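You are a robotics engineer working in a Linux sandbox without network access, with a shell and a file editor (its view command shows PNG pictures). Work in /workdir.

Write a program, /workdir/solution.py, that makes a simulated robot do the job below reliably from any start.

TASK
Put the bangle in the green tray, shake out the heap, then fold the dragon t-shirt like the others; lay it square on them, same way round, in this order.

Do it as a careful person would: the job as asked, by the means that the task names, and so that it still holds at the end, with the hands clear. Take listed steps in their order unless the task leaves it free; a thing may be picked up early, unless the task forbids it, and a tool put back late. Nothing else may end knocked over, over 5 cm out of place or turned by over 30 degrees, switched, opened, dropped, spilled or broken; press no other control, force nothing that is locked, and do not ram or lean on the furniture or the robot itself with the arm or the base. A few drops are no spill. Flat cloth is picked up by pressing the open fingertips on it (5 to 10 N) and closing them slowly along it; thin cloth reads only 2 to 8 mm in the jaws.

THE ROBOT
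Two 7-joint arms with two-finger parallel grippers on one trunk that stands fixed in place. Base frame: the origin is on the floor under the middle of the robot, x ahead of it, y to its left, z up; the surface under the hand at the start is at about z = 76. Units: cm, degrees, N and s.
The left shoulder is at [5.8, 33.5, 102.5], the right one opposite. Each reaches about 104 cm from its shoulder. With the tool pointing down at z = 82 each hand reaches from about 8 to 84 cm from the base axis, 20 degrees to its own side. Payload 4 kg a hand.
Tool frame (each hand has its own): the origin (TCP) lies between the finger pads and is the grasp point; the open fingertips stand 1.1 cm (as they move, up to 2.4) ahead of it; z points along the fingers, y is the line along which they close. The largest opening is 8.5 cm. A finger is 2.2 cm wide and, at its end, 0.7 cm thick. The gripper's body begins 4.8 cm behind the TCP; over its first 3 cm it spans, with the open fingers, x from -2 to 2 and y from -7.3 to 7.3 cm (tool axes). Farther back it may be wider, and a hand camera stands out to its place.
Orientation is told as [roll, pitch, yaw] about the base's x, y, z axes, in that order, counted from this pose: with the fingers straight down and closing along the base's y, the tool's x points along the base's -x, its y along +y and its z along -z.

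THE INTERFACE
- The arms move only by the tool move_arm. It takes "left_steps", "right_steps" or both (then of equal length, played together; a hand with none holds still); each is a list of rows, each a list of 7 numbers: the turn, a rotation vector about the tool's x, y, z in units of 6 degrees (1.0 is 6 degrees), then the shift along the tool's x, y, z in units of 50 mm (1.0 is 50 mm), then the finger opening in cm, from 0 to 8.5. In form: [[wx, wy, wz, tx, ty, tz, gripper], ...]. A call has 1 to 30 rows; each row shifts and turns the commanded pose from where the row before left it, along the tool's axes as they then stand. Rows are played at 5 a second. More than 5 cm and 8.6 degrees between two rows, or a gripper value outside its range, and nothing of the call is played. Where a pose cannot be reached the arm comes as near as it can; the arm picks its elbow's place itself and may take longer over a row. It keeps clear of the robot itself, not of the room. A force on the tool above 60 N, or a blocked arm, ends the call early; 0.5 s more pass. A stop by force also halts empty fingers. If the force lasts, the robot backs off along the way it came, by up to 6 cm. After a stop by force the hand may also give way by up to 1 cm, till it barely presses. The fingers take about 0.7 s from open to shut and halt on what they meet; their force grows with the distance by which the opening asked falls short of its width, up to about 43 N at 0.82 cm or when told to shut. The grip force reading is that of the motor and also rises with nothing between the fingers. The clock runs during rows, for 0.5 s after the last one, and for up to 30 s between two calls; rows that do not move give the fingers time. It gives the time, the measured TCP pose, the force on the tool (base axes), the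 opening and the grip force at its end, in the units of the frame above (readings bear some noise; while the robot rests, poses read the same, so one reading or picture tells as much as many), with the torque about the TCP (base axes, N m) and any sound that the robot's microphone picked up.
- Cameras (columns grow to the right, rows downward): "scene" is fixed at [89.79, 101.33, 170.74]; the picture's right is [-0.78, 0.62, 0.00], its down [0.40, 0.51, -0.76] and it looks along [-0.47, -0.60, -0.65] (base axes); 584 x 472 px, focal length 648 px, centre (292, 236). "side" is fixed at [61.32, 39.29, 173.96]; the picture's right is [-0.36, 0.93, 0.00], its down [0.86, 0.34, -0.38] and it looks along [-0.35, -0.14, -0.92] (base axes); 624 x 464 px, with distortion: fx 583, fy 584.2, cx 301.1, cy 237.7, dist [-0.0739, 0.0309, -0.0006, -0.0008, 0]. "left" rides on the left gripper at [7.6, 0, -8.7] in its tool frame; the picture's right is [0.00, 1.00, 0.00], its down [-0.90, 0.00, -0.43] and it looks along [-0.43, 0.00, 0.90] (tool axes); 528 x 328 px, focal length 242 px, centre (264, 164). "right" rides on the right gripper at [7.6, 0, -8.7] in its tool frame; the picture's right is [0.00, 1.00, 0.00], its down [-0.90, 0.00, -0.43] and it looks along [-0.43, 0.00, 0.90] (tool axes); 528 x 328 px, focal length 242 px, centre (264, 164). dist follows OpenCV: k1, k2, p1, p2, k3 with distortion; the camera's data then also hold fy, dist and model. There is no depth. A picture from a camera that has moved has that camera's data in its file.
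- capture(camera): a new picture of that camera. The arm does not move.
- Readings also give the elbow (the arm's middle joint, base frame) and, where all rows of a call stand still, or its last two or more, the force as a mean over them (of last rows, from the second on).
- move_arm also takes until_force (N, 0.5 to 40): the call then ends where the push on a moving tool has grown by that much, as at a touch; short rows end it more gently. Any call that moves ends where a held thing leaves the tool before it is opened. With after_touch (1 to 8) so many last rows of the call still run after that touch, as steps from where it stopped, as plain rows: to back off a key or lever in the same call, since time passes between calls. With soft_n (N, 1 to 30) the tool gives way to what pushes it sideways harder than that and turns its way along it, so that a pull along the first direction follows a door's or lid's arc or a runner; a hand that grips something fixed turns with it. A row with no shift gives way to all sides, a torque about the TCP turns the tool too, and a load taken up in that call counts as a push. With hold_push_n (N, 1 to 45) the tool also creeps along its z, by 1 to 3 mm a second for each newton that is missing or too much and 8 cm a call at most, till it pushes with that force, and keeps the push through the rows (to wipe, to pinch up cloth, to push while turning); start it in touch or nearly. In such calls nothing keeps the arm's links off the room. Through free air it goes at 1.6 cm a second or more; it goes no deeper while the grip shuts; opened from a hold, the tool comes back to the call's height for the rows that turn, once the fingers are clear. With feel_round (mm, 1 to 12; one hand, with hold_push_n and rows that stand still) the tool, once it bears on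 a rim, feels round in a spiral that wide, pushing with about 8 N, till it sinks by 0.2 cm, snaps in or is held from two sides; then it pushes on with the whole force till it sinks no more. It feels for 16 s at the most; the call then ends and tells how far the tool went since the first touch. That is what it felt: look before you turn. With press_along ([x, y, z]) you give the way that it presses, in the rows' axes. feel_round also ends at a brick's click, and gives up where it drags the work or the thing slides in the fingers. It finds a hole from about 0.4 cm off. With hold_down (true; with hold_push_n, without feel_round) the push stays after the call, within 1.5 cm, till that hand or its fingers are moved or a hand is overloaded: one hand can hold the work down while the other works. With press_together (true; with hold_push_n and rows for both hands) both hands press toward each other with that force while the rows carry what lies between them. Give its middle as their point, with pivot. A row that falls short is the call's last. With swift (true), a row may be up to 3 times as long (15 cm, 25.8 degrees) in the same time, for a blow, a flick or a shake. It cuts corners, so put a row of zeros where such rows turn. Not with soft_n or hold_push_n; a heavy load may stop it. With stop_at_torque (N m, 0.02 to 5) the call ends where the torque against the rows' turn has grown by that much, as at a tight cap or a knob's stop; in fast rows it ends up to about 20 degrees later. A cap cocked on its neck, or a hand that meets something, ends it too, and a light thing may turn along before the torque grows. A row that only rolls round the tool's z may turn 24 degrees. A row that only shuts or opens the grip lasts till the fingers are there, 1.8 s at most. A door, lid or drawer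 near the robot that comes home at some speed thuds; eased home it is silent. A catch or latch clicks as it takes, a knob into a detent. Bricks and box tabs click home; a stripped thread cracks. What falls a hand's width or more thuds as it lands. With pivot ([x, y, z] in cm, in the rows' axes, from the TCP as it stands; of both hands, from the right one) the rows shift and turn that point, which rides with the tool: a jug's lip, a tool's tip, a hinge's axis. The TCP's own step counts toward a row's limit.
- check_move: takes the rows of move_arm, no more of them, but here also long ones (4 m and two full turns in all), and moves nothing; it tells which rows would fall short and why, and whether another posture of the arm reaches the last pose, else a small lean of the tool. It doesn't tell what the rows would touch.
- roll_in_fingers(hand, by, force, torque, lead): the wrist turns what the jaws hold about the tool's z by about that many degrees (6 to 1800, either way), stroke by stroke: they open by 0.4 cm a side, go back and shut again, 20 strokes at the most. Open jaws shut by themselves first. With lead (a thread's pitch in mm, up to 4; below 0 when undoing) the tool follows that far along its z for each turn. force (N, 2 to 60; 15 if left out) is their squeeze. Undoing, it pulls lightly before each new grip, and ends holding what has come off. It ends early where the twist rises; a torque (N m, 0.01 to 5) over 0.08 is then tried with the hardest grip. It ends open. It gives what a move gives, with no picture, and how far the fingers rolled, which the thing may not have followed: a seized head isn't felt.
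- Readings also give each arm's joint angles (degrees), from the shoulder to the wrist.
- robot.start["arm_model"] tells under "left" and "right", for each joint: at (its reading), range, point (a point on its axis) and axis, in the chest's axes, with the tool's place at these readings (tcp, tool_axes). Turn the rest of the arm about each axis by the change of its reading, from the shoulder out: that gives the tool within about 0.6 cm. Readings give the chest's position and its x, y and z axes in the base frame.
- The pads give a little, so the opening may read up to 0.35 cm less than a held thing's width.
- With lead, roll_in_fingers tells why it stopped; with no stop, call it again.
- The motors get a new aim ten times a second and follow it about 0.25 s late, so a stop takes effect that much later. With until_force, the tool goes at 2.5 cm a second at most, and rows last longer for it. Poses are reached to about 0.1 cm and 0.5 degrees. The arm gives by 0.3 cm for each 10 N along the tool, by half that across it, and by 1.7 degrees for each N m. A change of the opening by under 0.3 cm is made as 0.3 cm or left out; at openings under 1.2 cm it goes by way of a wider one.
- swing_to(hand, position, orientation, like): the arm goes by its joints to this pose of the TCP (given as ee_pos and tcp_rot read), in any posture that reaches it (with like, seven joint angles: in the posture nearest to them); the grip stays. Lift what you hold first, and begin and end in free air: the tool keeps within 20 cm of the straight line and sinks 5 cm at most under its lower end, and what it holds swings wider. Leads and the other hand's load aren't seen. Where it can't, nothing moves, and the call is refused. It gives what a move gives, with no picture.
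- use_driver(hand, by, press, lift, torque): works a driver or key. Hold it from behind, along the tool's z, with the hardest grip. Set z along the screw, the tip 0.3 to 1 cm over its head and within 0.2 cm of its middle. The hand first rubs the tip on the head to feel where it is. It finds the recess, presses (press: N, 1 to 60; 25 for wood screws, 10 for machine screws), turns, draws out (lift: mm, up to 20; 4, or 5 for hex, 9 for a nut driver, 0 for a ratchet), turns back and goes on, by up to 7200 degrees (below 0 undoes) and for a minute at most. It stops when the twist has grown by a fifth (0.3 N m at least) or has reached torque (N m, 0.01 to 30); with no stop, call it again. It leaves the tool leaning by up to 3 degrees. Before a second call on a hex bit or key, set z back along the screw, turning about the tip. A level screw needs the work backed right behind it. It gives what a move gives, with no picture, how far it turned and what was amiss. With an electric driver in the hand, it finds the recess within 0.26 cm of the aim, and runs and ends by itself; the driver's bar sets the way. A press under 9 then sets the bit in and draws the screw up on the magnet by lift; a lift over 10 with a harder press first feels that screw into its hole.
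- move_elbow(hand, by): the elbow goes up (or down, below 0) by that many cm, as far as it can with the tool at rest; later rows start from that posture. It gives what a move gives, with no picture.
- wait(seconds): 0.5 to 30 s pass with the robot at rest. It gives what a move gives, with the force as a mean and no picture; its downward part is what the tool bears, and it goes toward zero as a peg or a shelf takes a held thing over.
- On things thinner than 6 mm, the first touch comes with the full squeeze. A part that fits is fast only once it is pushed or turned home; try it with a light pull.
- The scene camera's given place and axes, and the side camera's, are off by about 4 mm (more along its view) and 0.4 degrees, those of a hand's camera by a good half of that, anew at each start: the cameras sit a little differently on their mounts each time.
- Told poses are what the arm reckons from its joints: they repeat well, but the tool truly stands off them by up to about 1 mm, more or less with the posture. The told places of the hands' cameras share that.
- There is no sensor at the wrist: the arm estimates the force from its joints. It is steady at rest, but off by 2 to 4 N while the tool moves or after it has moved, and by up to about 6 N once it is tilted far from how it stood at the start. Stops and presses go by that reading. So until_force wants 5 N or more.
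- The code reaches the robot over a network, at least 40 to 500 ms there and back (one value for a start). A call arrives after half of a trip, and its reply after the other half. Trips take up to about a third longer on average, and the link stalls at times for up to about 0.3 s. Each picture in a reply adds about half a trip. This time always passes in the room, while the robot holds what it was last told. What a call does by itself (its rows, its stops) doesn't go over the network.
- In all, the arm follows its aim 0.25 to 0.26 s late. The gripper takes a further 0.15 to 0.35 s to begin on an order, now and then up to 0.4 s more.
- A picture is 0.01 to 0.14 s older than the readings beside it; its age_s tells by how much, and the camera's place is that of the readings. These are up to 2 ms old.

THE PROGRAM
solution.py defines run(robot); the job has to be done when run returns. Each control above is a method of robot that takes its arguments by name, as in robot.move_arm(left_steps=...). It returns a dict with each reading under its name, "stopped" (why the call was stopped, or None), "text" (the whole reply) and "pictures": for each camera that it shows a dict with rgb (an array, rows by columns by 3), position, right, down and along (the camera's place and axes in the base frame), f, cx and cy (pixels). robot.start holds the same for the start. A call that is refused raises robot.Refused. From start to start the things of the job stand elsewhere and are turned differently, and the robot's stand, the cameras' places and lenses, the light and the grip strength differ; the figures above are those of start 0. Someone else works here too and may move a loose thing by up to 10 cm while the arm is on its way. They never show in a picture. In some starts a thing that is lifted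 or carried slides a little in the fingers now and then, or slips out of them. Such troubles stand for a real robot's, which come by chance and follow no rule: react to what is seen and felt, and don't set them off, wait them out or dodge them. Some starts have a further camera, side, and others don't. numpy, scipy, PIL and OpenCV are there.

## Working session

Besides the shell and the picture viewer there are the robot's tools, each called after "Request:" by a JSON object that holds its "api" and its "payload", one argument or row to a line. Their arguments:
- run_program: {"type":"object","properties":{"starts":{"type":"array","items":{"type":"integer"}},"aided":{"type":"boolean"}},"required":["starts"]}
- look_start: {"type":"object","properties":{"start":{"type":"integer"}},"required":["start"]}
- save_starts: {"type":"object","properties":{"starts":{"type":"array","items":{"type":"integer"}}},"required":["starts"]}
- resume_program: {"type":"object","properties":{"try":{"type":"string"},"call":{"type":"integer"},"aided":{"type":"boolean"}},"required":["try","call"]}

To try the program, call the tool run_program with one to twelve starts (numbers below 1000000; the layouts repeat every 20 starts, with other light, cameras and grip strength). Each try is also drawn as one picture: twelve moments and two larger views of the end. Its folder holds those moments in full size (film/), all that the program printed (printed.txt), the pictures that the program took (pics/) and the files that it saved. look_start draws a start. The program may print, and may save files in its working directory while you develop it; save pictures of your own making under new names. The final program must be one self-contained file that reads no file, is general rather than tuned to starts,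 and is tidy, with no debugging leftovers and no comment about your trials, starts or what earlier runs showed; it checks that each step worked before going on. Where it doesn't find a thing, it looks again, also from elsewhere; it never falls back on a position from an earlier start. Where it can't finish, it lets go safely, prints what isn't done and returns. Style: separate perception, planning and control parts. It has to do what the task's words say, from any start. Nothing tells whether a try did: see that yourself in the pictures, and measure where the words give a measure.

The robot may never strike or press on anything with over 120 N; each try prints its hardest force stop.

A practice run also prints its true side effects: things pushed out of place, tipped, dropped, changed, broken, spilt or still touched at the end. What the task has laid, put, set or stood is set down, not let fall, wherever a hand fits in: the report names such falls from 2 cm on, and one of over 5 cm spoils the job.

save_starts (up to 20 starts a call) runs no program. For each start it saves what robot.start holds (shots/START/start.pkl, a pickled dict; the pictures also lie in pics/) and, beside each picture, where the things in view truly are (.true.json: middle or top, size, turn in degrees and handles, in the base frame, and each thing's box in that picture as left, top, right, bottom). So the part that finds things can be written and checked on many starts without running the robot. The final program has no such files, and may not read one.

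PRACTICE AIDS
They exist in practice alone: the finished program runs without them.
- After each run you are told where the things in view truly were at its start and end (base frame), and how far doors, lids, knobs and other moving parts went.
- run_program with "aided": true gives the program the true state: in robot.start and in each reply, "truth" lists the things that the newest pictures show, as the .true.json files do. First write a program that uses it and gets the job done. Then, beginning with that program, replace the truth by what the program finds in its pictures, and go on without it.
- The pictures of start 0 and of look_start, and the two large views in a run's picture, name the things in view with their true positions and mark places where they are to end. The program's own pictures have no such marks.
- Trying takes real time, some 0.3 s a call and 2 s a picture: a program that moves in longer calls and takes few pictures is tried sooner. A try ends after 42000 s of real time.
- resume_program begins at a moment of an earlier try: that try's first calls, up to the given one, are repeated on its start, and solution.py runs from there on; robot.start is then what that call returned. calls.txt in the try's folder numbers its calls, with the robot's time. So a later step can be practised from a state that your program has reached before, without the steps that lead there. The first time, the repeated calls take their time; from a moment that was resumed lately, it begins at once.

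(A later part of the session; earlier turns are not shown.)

View /workdir/tmp/m.png

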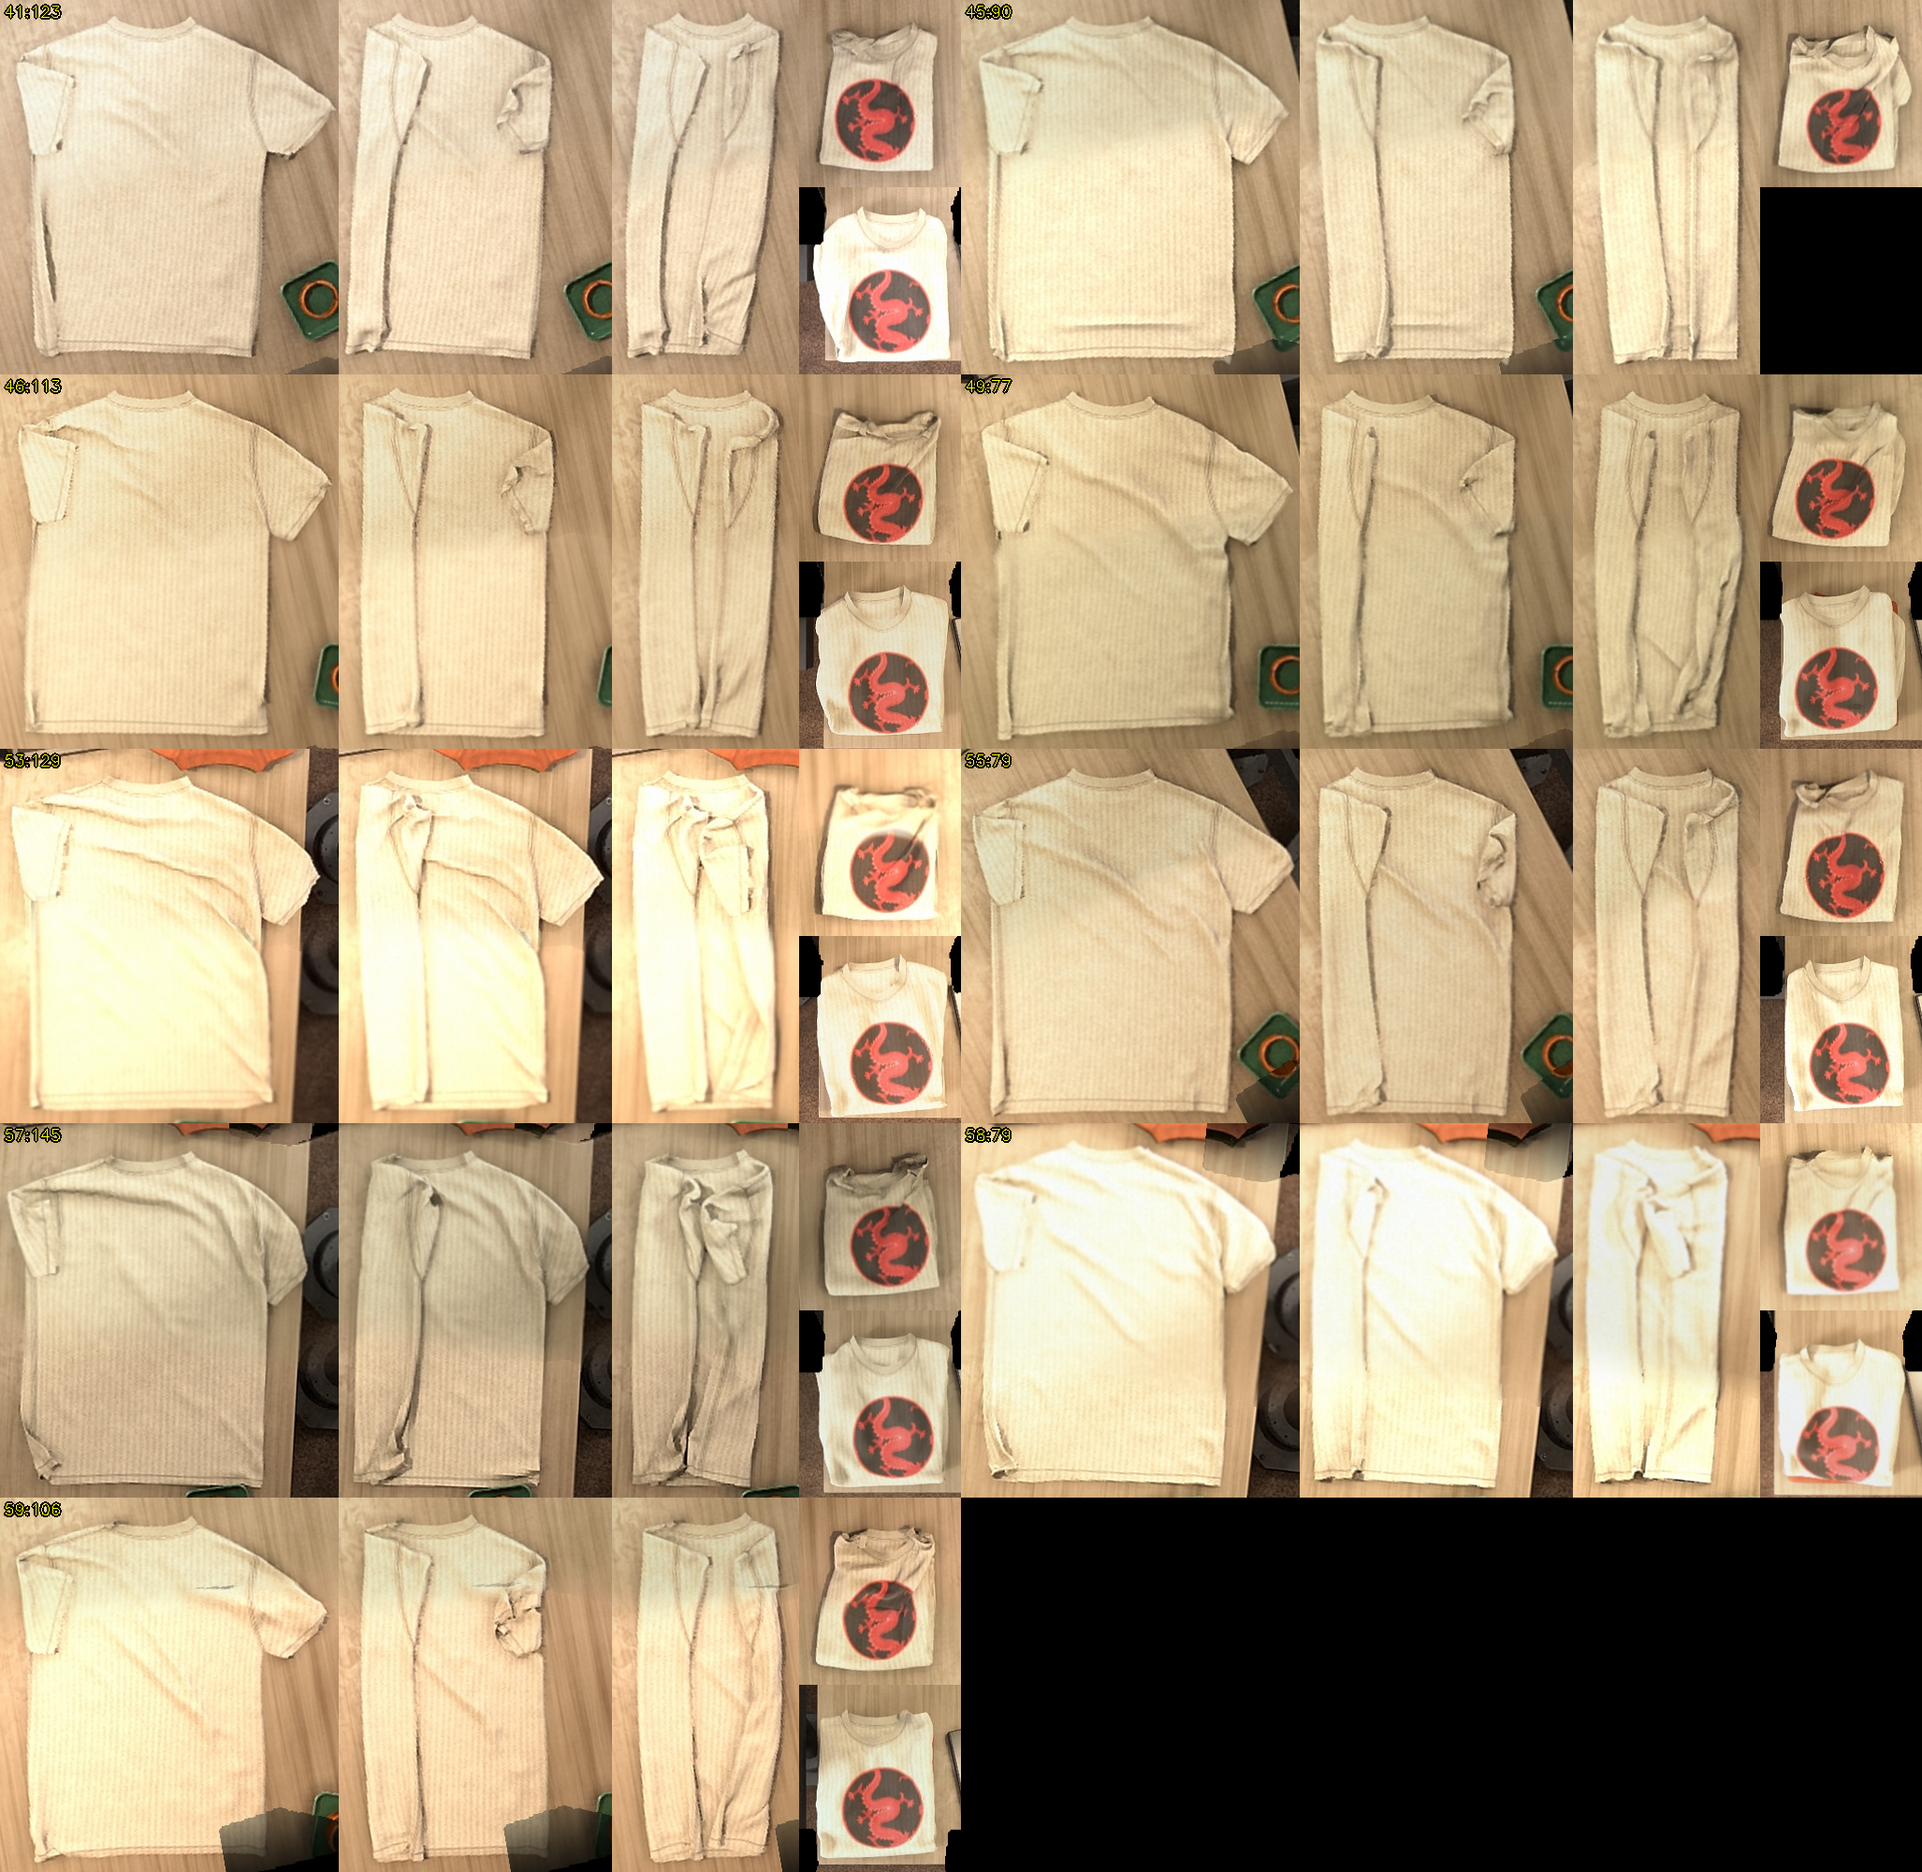

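```bash
cd /workdir; cat src/p0_head.py src/p1_perception.py
```

```text
"""Bangle into the tray; shake out the heap; fold the t-shirt and lay it on the pile.

Lengths are in cm and angles in degrees, in the base frame. A place on the shirt is
(u, v): u runs across it from its middle line, v from the hem toward the collar.
"""
import re
from contextlib import suppress
from dataclasses import dataclass, replace
from itertools import product

import cv2
import numpy as np
from scipy import ndimage, optimize, stats
from scipy.spatial import KDTree
from scipy.spatial.transform import Rotation, Slerp

HANDS = ("left", "right")
TABLE = 76.0
BANGLE_RADIUS = 3.35
PILE_TOP, PILE_BULGE = TABLE + 4.0, 1.0

HALF_SHIRT = np.array([(24, 0), (24, 41), (29.5, 40), (36, 52), (20, 62), (8.3, 66.7), (4, 65.2)])
OUTLINE = np.vstack([HALF_SHIRT, HALF_SHIRT[::-1] * [-1, 1]])
SHIRT_LENGTH = HALF_SHIRT[:, 1].max()
NECKLINE = (1.5, 7.2, 20), (-1.7, 0, -5.7)
PRINT_PLACE, PRINT_RADIUS = np.array([0, 42.0]), 10.3


class GiveUp(Exception):
    """A step cannot be finished."""


def norm(vector):
    return np.linalg.norm(vector, axis=-1)


def unit(angle):
    return np.array([np.cos(np.radians(angle)), np.sin(np.radians(angle))])


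def bearing(vector):
    return np.degrees(np.arctan2(vector[1], vector[0]))


def wrap(angle, period=360):
    return (angle + period / 2) % period - period / 2


# ---------------------------------------------------------------- perception

CELL = 1 / 3
ORIGIN = np.array([12.0, -78.0])
GRID = ORIGIN + CELL * np.moveaxis(np.indices((300, 504)), 0, -1)
OPEN_FINGER = np.array([(84, 190), (126, 190), (166, 243), (265, 272), (265, 330), (118, 330), (106, 294), (80, 232)])
SHUT_FINGER = np.array([(0, 183), (26, 183), (42, 202), (52, 244), (96, 242), (232, 330), (0, 330)])


def cells(points):
    """Map places as OpenCV points."""
    return np.round((np.asarray(points)[..., :2] - ORIGIN)[..., ::-1] / CELL).astype(np.int32)


def area(mask):
    return mask.sum() * CELL ** 2


def blur(image, sigma):
    return cv2.GaussianBlur(image.astype(np.float32), (0, 0), sigma / CELL)


def depth(mask):
    """How far each cell lies inside the mask."""
    return CELL * cv2.distanceTransform(mask.astype(np.uint8), cv2.DIST_L2, 5)


def grown(mask, by):
    return depth(~mask) <= by if by > 0 else depth(mask) > -by


def opened(mask, radius):
    return grown(grown(mask, -radius), radius)


def closed(mask, radius):
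    return ndimage.binary_fill_holes(grown(grown(mask, radius), -radius) | mask)


def patches(mask, least):
    """The connected parts of a mask from a given area on, largest first."""
    labels, _ = ndimage.label(mask)
    sizes = np.bincount(labels.ravel()) * CELL ** 2
    return [labels == k for k in np.argsort(-sizes) if k and sizes[k] >= least]


def filled(*polygons):
    mask = np.zeros(GRID.shape[:2], np.uint8)
    for polygon in polygons:
        cv2.fillPoly(mask, [cells(polygon)], 1)
    return mask > 0


def hull(mask):
    return cv2.convexHull(GRID[mask].astype(np.float32))[:, 0].astype(float)


def lookup(image, points):
    index = np.moveaxis((np.asarray(points)[..., :2] - ORIGIN) / CELL, -1, 0)
    values = ndimage.map_coordinates(image, index.reshape(2, -1), order=1, mode="nearest")
    return values.reshape(index.shape[1:])


class TopView:
    """A picture of a hand's camera, redrawn as a map of log colours at one height."""

    def __init__(self, picture, height=TABLE + 0.3, finger=OPEN_FINGER):
        self.height, self.camera = height, np.array(picture["position"])
        rays = np.dstack([GRID, np.full(GRID.shape[:2], height)]) - self.camera
        ahead = np.maximum(rays @ picture["along"], 1e-3)
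        pixel = [(picture[centre] + picture["f"] * (rays @ picture[axis]) / ahead).astype(np.float32)
                 for centre, axis in (("cx", "right"), ("cy", "down"))]
        free = np.ones(picture["rgb"].shape[:2], np.uint8)
        for side in (1, -1):
            cv2.fillPoly(free, [(finger * [side, 1] + [picture["cx"], 0]).astype(np.int32)], 0)
        self.seen = grown(cv2.remap(free, *pixel, cv2.INTER_NEAREST) > 0, -0.7)
        rgb = cv2.remap(np.ascontiguousarray(picture["rgb"]), *pixel, cv2.INTER_LINEAR, borderMode=cv2.BORDER_REPLICATE)
        self.colour = np.log(blur(rgb, 0.25) + 8)
        self.light = self.colour.mean(-1)
        redness = self.colour[..., 0] - self.colour[..., 1]
        wood = self.seen & (self.light > np.median(self.light[self.seen])) & (np.abs(redness - 0.2) < 0.2)
        self.redness = redness - np.median(redness[wood]) if wood.any() else redness - 0.2

    def dark(self):
        return self.seen & (self.light < np.median(self.light[self.seen]) - 0.75)

    def coloured(self):
        return self.seen & (np.abs(self.redness) > 0.25)

    def things(self):
        slope = np.hypot(*np.gradient(blur(self.colour[..., 2], 0.5), CELL))
        return (slope > 0.13) & grown(self.seen, -0.7) | self.dark() | self.coloured()


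def find_bangle(picture):
    """The middle of the orange ring, or None."""
    view = TopView(picture, TABLE + 1.1)
    for patch in patches(opened(closed(view.seen & (view.redness > 0.18), 0.7), 1), 20):
        middle, radius = cv2.minEnclosingCircle(GRID[patch].astype(np.float32))
        round_ = 2.8 < radius < 5.5 and area(patch) > 0.7 * np.pi * radius ** 2
        if round_ and lookup(view.redness, middle) < 0.18:
            return GRID[patch].mean(0)
    return None


def find_held_bangle(picture, tip):
    """The middle of the bangle whose wall is between the fingertips, or None."""
    circle = BANGLE_RADIUS * unit(np.arange(0, 360, 10)).T
    match = np.max([lookup(1.0 * (TopView(picture, tip[2] + up).redness > 0.18), tip[:2] + circle[:, None] + circle).mean(1)
                    for up in (1, 3)], 0)
    return tip[:2] + circle[match.argmax()] if match.max() > 0.35 else None


def find_tray(picture):
    """Corners of the green tray's rim, or None unless all of it shows."""
    view = TopView(picture, TABLE + 2)
    for patch in patches(closed(view.seen & (view.redness < -0.23), 2.5), 40):
        box = cv2.minAreaRect(GRID[patch].astype(np.float32))
        if 9 < min(box[1]) and max(box[1]) < 20 and view.redness[patch].min() < -0.33 and view.seen[grown(patch, 0.5)].all():
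            return cv2.boxPoints(box).astype(float)
    return None


def follow_tray(picture, corners):
    """The tray's corners anew, from a near picture that may show only a part of it or none."""
    view = TopView(picture, TABLE + 2)
    green = view.seen & (view.redness < -0.25)
    wood = view.seen & (np.abs(view.redness) < 0.1) & (view.light > np.median(view.light[view.seen]) - 0.3)
    middle = corners.mean(0)
    body = GRID[filled(corners)][::5] - middle
    places = GRID[norm(GRID - middle) < 12]
    match = lookup(1.0 * green - wood, places[:, None] + body).mean(1) - 0.01 * norm(places - middle)
    return corners - middle + places[match.argmax()] if match.max() > 0.25 and norm(view.camera[:2] - middle) < 14 else corners


@dataclass
class Stack:
    """A folded garment: its middle, the bearing of its collar end and its size."""
    middle: np.ndarray
    heading: float
    length: float
    width: float

    def place(self, along, across):
        """The point that far from the folded end, and to the left of the middle line."""
        return self.middle + (along - self.length / 2) * unit(self.heading) + across * unit(self.heading + 90)

    def locate(self, points):
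        return (points[..., :2] - self.place(0, 0)) @ np.transpose([unit(self.heading), unit(self.heading + 90)])

    def outside(self, points):
        """How far points lie outside its outline."""
        return (np.abs(self.locate(points) - (self.length / 2, 0)) - (self.length / 2, self.width / 2)).max(-1)

    def corners(self):
        return np.array([self.place(a * self.length, b * self.width / 2) for a, b in ((0, 1), (0, -1), (1, -1), (1, 1))])


def box_round(mask, heading):
    """The rectangle round a mask, along its straight edges and nearest to a heading."""
    slope = np.gradient(blur(mask, 1))
    normals = slope[0] + 1j * slope[1]
    heading += wrap(np.angle((normals ** 4).sum(), deg=True) / 4 - heading, 90)
    axes = np.array([unit(heading), unit(heading + 90)])
    low, high = np.percentile(GRID[mask] @ axes.T, (0.1, 99.9), axis=0)
    return Stack((low + high) / 2 @ axes, heading, *(high - low + CELL))


def skyline(mask, origin, heading):
    """For each cm to the left of a line, how far ahead along it a mask reaches."""
    offsets = GRID[mask] - origin
    lefts = np.round(offsets @ unit(heading + 90)).astype(int)
    steps = np.unique(lefts)
    return steps, ndimage.maximum(offsets @ unit(heading), lefts - steps[0], steps - steps[0]) + CELL / 2


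def neck_offset(mask, origin, heading, lefts):
    """How far the neck lies to the left of a line along the shirt, by the outline at so many cm left of the neck."""
    outline = skyline(mask, origin, heading)

    def misfit(middle):
        rest = np.interp(middle + lefts, *outline) - np.interp(np.abs(lefts), *NECKLINE)
        return np.abs(rest - np.polyval(np.polyfit(lefts, rest, 1), lefts)).mean() + 0.015 * abs(middle)

    return min(np.arange(-5, 5.1, 0.25), key=misfit)


def straight_edge(mask, origin, outward, half):
    """The ends, right one first, of the mask's edge that lies ahead of a point, and how far it bulges at most."""
    lefts, reach = skyline(mask, origin, outward)
    near = np.abs(lefts) <= half
    line = stats.theilslopes(reach[near], lefts[near], method="joint")[:2]
    ends = [origin + left * unit(outward + 90) + np.polyval(line, left) * unit(outward) for left in (-half, half)]
    return np.array(ends), (reach - np.polyval(line, lefts))[near].max()


def find_pile(picture, near):
    """The pile of coloured garments that lies nearest to a place, or None; its collar is told by the seams."""
    view = TopView(picture, PILE_TOP - 0.5)
    least = 0.2
    for _ in range(2):
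        found = patches(opened(closed(view.seen & (view.redness > least), 0.4), 1.5), 400)
        if not found:
            return None
        mask = min(found, key=lambda patch: norm(GRID[patch].mean(0) - near))
        least = 0.6 * np.median(view.redness[mask])
    seams = (blur(view.light, 1) - view.light)[grown(mask, -2.5)]
    collar = np.median(GRID[grown(mask, -2.5)][seams > np.percentile(seams, 98)], 0)
    top = box_round(mask, bearing(collar - GRID[mask].mean(0)))
    return Stack(top.middle, top.heading, top.length + PILE_BULGE, top.width)


def patched(colour, known):
    """A colour map in which the unknown cells are filled in from the known ones."""
    small = cv2.resize(np.dstack([colour, np.ones(known.shape)]) * known[..., None], None, fx=1 / 6, fy=1 / 6,
                       interpolation=cv2.INTER_AREA)
    spread = sum(weight * cv2.GaussianBlur(small, (0, 0), sigma) for weight, sigma in ((1, 1.5), (0.02, 4), (1e-4, 16)))
    guess = cv2.resize(spread[..., :3] / (spread[..., 3:] + 1e-15), known.shape[::-1])
    return np.where(known[..., None], colour, guess)


@dataclass
class Sight:
    """Masks of the shirt, of its print and of all that a camera saw."""
    cloth: np.ndarray
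    ink: np.ndarray
    seen: np.ndarray

    def inside(self, point, by=1.3):
        """The nearest point that lies well on the cloth."""
        points = GRID[grown(self.cloth, -by)]
        return points[norm(points - point).argmin()]

    def end(self, heading):
        """A point just inside the cloth's farthest end in a direction."""
        points = GRID[self.cloth]
        return self.inside(points[(points @ unit(heading)).argmax()])

    def tips(self, near):
        """Points just inside the corners of the cloth's outline, the nearest to a place first."""
        corners = cv2.approxPolyDP(hull(self.cloth).astype(np.float32), 3, True)[:, 0]
        return [self.inside(corner) for corner in corners[np.argsort(norm(corners - near))]]

    def armpit(self):
        """The deepest notch in the cloth's outline."""
        return GRID[~self.cloth][depth(filled(hull(self.cloth)))[~self.cloth].argmax()]

    def box(self, heading):
        return box_round(opened(self.cloth, 2), heading)


class Backdrop:
    """How the table looks from one place without the shirt, which lies within `hidden` in this view."""

    def __init__(self, view, edge, hidden):
        self.view = view
        on_top = GRID[..., 0] > edge + 1.7
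        self.taken = closed(view.things() & on_top, 1) & ~hidden
        self.fixed = grown(self.taken, 1) | (GRID[..., 0] < edge)
        self.wood = view.seen & on_top & ~self.fixed & ~hidden
        self.bare = patched(view.colour, self.wood)
        glare = np.maximum(blur(self.bare[..., 2], 2) - np.median(self.bare[self.wood, 2]), 0)
        self.weight = np.exp(-10 * glare) / (20 ** 2 + norm(GRID - view.camera[:2]) ** 2) ** 2

    def votes(self, picture):
        """Weighted votes of a later picture from the same place: seen, pale cloth, dark, and dark red."""
        view = TopView(picture, self.view.height)
        both = view.seen & self.view.seen
        change = view.colour - self.view.colour
        counts, bins = np.histogram(change[both & self.wood][:, 2], 100, (-1, 1))
        gain = np.median(change[both & self.wood & (np.abs(change[..., 2] - bins[counts.argmax()] - 0.01) < 0.04)], 0)
        same = self.fixed & (np.abs(change - gain).max(-1) < 0.25)
        red, green, blue = np.moveaxis(view.colour - gain - self.bare, -1, 0)
        pale = np.clip(blue / 0.4, -0.2, 1.2) * 0.4 + np.clip((blue - red) / 0.2, -0.5, 1.2) * 0.3 \
            + np.clip((green - red) / 0.1, -0.5, 1.2) * 0.3
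        dark = ~same & (green < -0.2)
        return both * self.weight * np.array([both, pale * (~same & (green > -0.5)), dark, dark & (red - green > 0.2)])


def find_shirt(backdrops, pictures, without_ink):
    """Masks of the shirt and of its print; the print is not looked for in `without_ink`."""
    votes = sum(backdrop.votes(picture) for backdrop, picture in zip(backdrops, pictures))
    pale, dark, red = votes[1:] / (votes[0] + 1e-20)
    cloth = opened(pale > 0.36, 0.6)
    ink = (dark > 0.5) & grown(opened((red > 0.5) & ~without_ink, 0.3), 4) & grown(cloth, PRINT_RADIUS + 1) & ~without_ink
    found = patches(closed(cloth | ink, 1.5), 100)
    if not found:
        raise GiveUp("the shirt is not to be seen")
    return Sight(found[0], ink & found[0], votes[0] > 0)


def paler(colour, wood, least):
    """Where log colours are paler than at the places that show wood."""
    change = colour - np.median(colour[wood], 0)
    return (change[..., 2] > least[0]) & (change @ (-0.8, 0.4, 0.6) > least[1])


def wood_round(view, stack):
    ring = view.seen & (np.abs(stack.outside(GRID) - 8) < 4) & (np.abs(view.redness) < 0.08)
    return ring & (view.light > np.percentile(view.light[view.seen], 60) - 0.3)


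def cloth_at(mask, stack):
    """The parts of a mask that lie largely within a stack's outline."""
    outside = stack.outside(GRID)
    parts = [patch for patch in patches(opened(mask & (outside < 9), 0.6), 5) if (outside[patch] < 0).mean() > 0.3]
    return mask & np.any(parts, 0)


def find_on_pile(before, after, pile):
    """The shirt on the pile, from pictures taken at one place before and after it was laid there; or None."""
    before, view = (TopView(picture, PILE_TOP + 1.3) for picture in (before, after))
    wood = wood_round(view, pile)
    pale = cloth_at(view.seen & paler(view.colour, wood, (-0.15, 0.04)) & paler(view.colour - before.colour, wood, (0.1, -1)), pile)
    if area(pale) < 200:
        return None
    ink = opened(filled(hull(pale)) & view.seen & (view.colour[..., 1] < np.median(view.colour[pale, 1]) - 0.4), 1)
    return Sight(closed(pale | ink, 2), ink, view.seen)


def find_hem(picture, lower):
    """The corners of the hem, left one first, seen by a hand that holds the upper part up over the `lower` one; or None."""
    view = TopView(picture, TABLE + 0.8, SHUT_FINGER)
    cloth = closed(cloth_at(view.seen & paler(view.colour, wood_round(view, lower), (0, 0.08)), lower), 2)
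    if area(cloth) < 250:
        return None
    ends, _ = straight_edge(cloth, GRID[cloth].mean(0), lower.heading, 8)
    left = bearing(ends[1] - ends[0])
    offsets = GRID[cloth] - ends.mean(0)
    reach = np.percentile(offsets[offsets @ unit(left - 90) > -7] @ unit(left), (99, 1))
    return ends.mean(0) + np.outer(reach, unit(left)) if -9 < reach[0] - reach[1] - lower.width < 5 else None


class Table:
    """What is where on the table at the start."""

    def __init__(self, pictures):
        views = [TopView(picture) for picture in pictures]
        self.edge = self.near_edge(views)
        self.top = (GRID[..., 0] > self.edge) & closed(np.any([view.seen for view in views], 0), 3)
        self.heap = self.find_heap(views)
        self.backdrops = [Backdrop(view, self.edge, grown(self.heap, 5)) for view in views]
        things = np.any([backdrop.taken for backdrop in self.backdrops], 0)
        bulky = opened(closed(np.any([view.dark() for view in views], 0) & things, 1), 4)
        for patch in patches(bulky, 250):
            things |= closed(things & grown(patch, 18), 7)
        things = opened(closed(things, 0.5), 1.2)
        self.taken = things & np.any(patches(things, 20), 0)

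    @staticmethod
    def near_edge(views):
        light = np.ma.concatenate([np.ma.array(np.diff(blur(view.light, 0.4), axis=0), mask=~view.seen[:-1])
                                   for view in views], 1)
        step = np.ma.median(light, 1).filled(0)[:int(40 / CELL)]
        return ORIGIN[0] + CELL * (np.flatnonzero(step > 0.6 * step.max())[-1] - 0.5)

    def find_heap(self, views):
        things = np.any([view.things() for view in views], 0) & (GRID[..., 0] > self.edge + 1.7)
        coloured = np.any([view.coloured() for view in views], 0)
        bright = np.any([view.seen & (view.light > np.median(view.light[view.seen])) for view in views], 0)
        rumpled = closed(things & ~grown(opened(closed(coloured, 0.5), 3), 3), 2)
        found = [patch for patch in patches(opened(rumpled, 3), 200) if bright[patch].mean() > 0.35]
        if not found:
            raise GiveUp("no heap is to be seen")
        return filled(hull(min(found, key=lambda patch: norm(GRID[patch].mean(0)))))

    def shirt(self, pictures):
        """The shirt, from pictures taken where the first ones were."""
        return find_shirt(self.backdrops, pictures, grown(self.taken, 1) | ~self.top)


def cut(polygon, normal, offset):
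    """The part of a polygon on the inner side of a line."""
    beyond = polygon @ normal - offset
    following = np.roll(polygon, -1, 0)
    crosses = beyond * np.roll(beyond, -1) < 0
    share = beyond / np.where(crosses, beyond - np.roll(beyond, -1), 1)
    points = np.stack([polygon, polygon + share[:, None] * (following - polygon)], 1)
    return points[np.stack([beyond <= 0, crosses], 1)]


def mirrored(points, normal, offset):
    return points - 2 * (points @ normal - offset)[..., None] * normal


@dataclass
class Shirt:
    """A flat shirt with one straight fold: what lies beyond `crease` in the direction `flap` is turned over.

    `hem` is the middle of the hem, `heading` the bearing of the collar; u runs to the left of it."""
    hem: np.ndarray
    heading: float
    flap: float = 0.0
    crease: float = 99.0
    misfit: float = 0.0
    face_up: bool = False

    def place(self, points):
        return self.hem + np.asarray(points) @ np.array([unit(self.heading + 90), unit(self.heading)])

    def beyond(self, point):
        return np.asarray(point) @ unit(self.flap) - self.crease

    def parts(self, polygon=OUTLINE):
        """Where the main part of a shape on the shirt lies, and where its turned part."""
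        normal = unit(self.flap)
        turned = mirrored(cut(polygon, -normal, -self.crease), normal, self.crease)
        return self.place(cut(polygon, normal, self.crease)), self.place(turned)

    def print_parts(self):
        return self.parts(PRINT_PLACE + PRINT_RADIUS * unit(np.arange(0, 360, 20)).T)


class ShirtFit:
    """Fits the outline of a once folded shirt to what is seen."""
    MIDDLE = np.array([0, 33.0])

    def __init__(self, sight):
        self.sight, self.places = sight, GRID[1::3, 1::3].copy()
        self.cloth, self.ink, self.seen = (cv2.resize(mask.astype(np.float32), None, fx=CELL, fy=CELL, interpolation=cv2.INTER_AREA)
                                           for mask in (sight.cloth, sight.ink, sight.seen))

    def shirt(self, values):
        x, y, heading, flap, crease = values
        shirt = Shirt(np.zeros(2), heading, flap, crease + self.MIDDLE @ unit(flap))
        shirt.hem = np.array([x, y]) - shirt.place(self.MIDDLE)
        return shirt

    def drawn(self, polygons):
        image = np.zeros(self.sight.cloth.shape, np.uint8)
        for polygon in filter(len, polygons):
            cv2.fillPoly(image, [cells(polygon)], 255)
        return cv2.resize(image, self.cloth.shape[::-1], interpolation=cv2.INTER_AREA) * np.float32(1 / 255)

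    def misfit(self, values):
        shirt = self.shirt(values)
        surplus = (self.drawn(shirt.parts()) - self.cloth) * self.seen
        inward = shirt.crease - (self.places - shirt.hem) @ unit(shirt.heading + 90 - shirt.flap)
        wrong = (np.abs(surplus) * np.where((surplus > 0) & (inward < 10), 0.4, 1)).sum()
        if self.ink.any():
            wrong += 2 * (self.ink * (1 - self.drawn(shirt.print_parts()))).sum()
        return wrong / self.cloth.sum()

    def guesses(self):
        """Each way to fold the shirt, laid with its crease along each long side of the cloth."""
        corners = cv2.approxPolyDP(hull(self.sight.cloth).astype(np.float32), 2, True)[:, 0]
        sides = np.roll(corners, -1, 0) - corners
        outward = [bearing(side) - 90 for side in sides[np.argsort(-norm(sides))[:3]]]
        middle, stage = GRID[self.sight.cloth].mean(0), GRID.mean((0, 1))
        for flap in range(0, 360, 10):
            for crease in (0, 4, 8, 12, 16, 21, 26, 36):
                moments = cv2.moments(self.drawn(self.shirt([*stage, 0, flap, crease]).parts()))
                offset = ORIGIN + CELL + np.array([moments["m01"], moments["m10"]]) / moments["m00"] - stage
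                for side in outward:
                    heading = side - 90 + flap
                    yield np.array([*(middle - norm(offset) * unit(bearing(offset) + heading)), heading, flap, crease])

    def refined(self, guess):
        simplex = guess + np.vstack([np.zeros(5), np.diag([2, 2, 5, 7, 2])])
        return optimize.minimize(self.misfit, guess, method="Nelder-Mead",
                                 options={"initial_simplex": simplex, "xatol": 0.2, "fatol": 1e-3, "maxfev": 250})

    def shows_front(self, shirt):
        """Whether the main part lies face up, by where the print shows."""
        main, turned = (self.drawn([part]) for part in shirt.print_parts())
        covered = self.drawn(shirt.parts()[1:])
        expected = [(False, 0 * main), (False, turned), (True, main), (True, main * (1 - covered))]
        return min(expected, key=lambda case: np.maximum(case[1] - self.ink, 6 * (self.ink - case[1])).sum())[0]

    def best(self):
        unlike = []
        for guess in sorted(self.guesses(), key=self.misfit):
            if len(unlike) < 14 and all(np.abs(wrap(guess[2:4] - other[2:4])).max() > 15 for other in unlike):
                unlike.append(guess)
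        fits = [self.refined(guess) for guess in unlike]
        fit = self.refined(min(fits, key=lambda fit: fit.fun).x)
        shirt = self.shirt(fit.x)
        shirt.misfit, shirt.face_up = fit.fun, self.shows_front(shirt)
        return shirt
```

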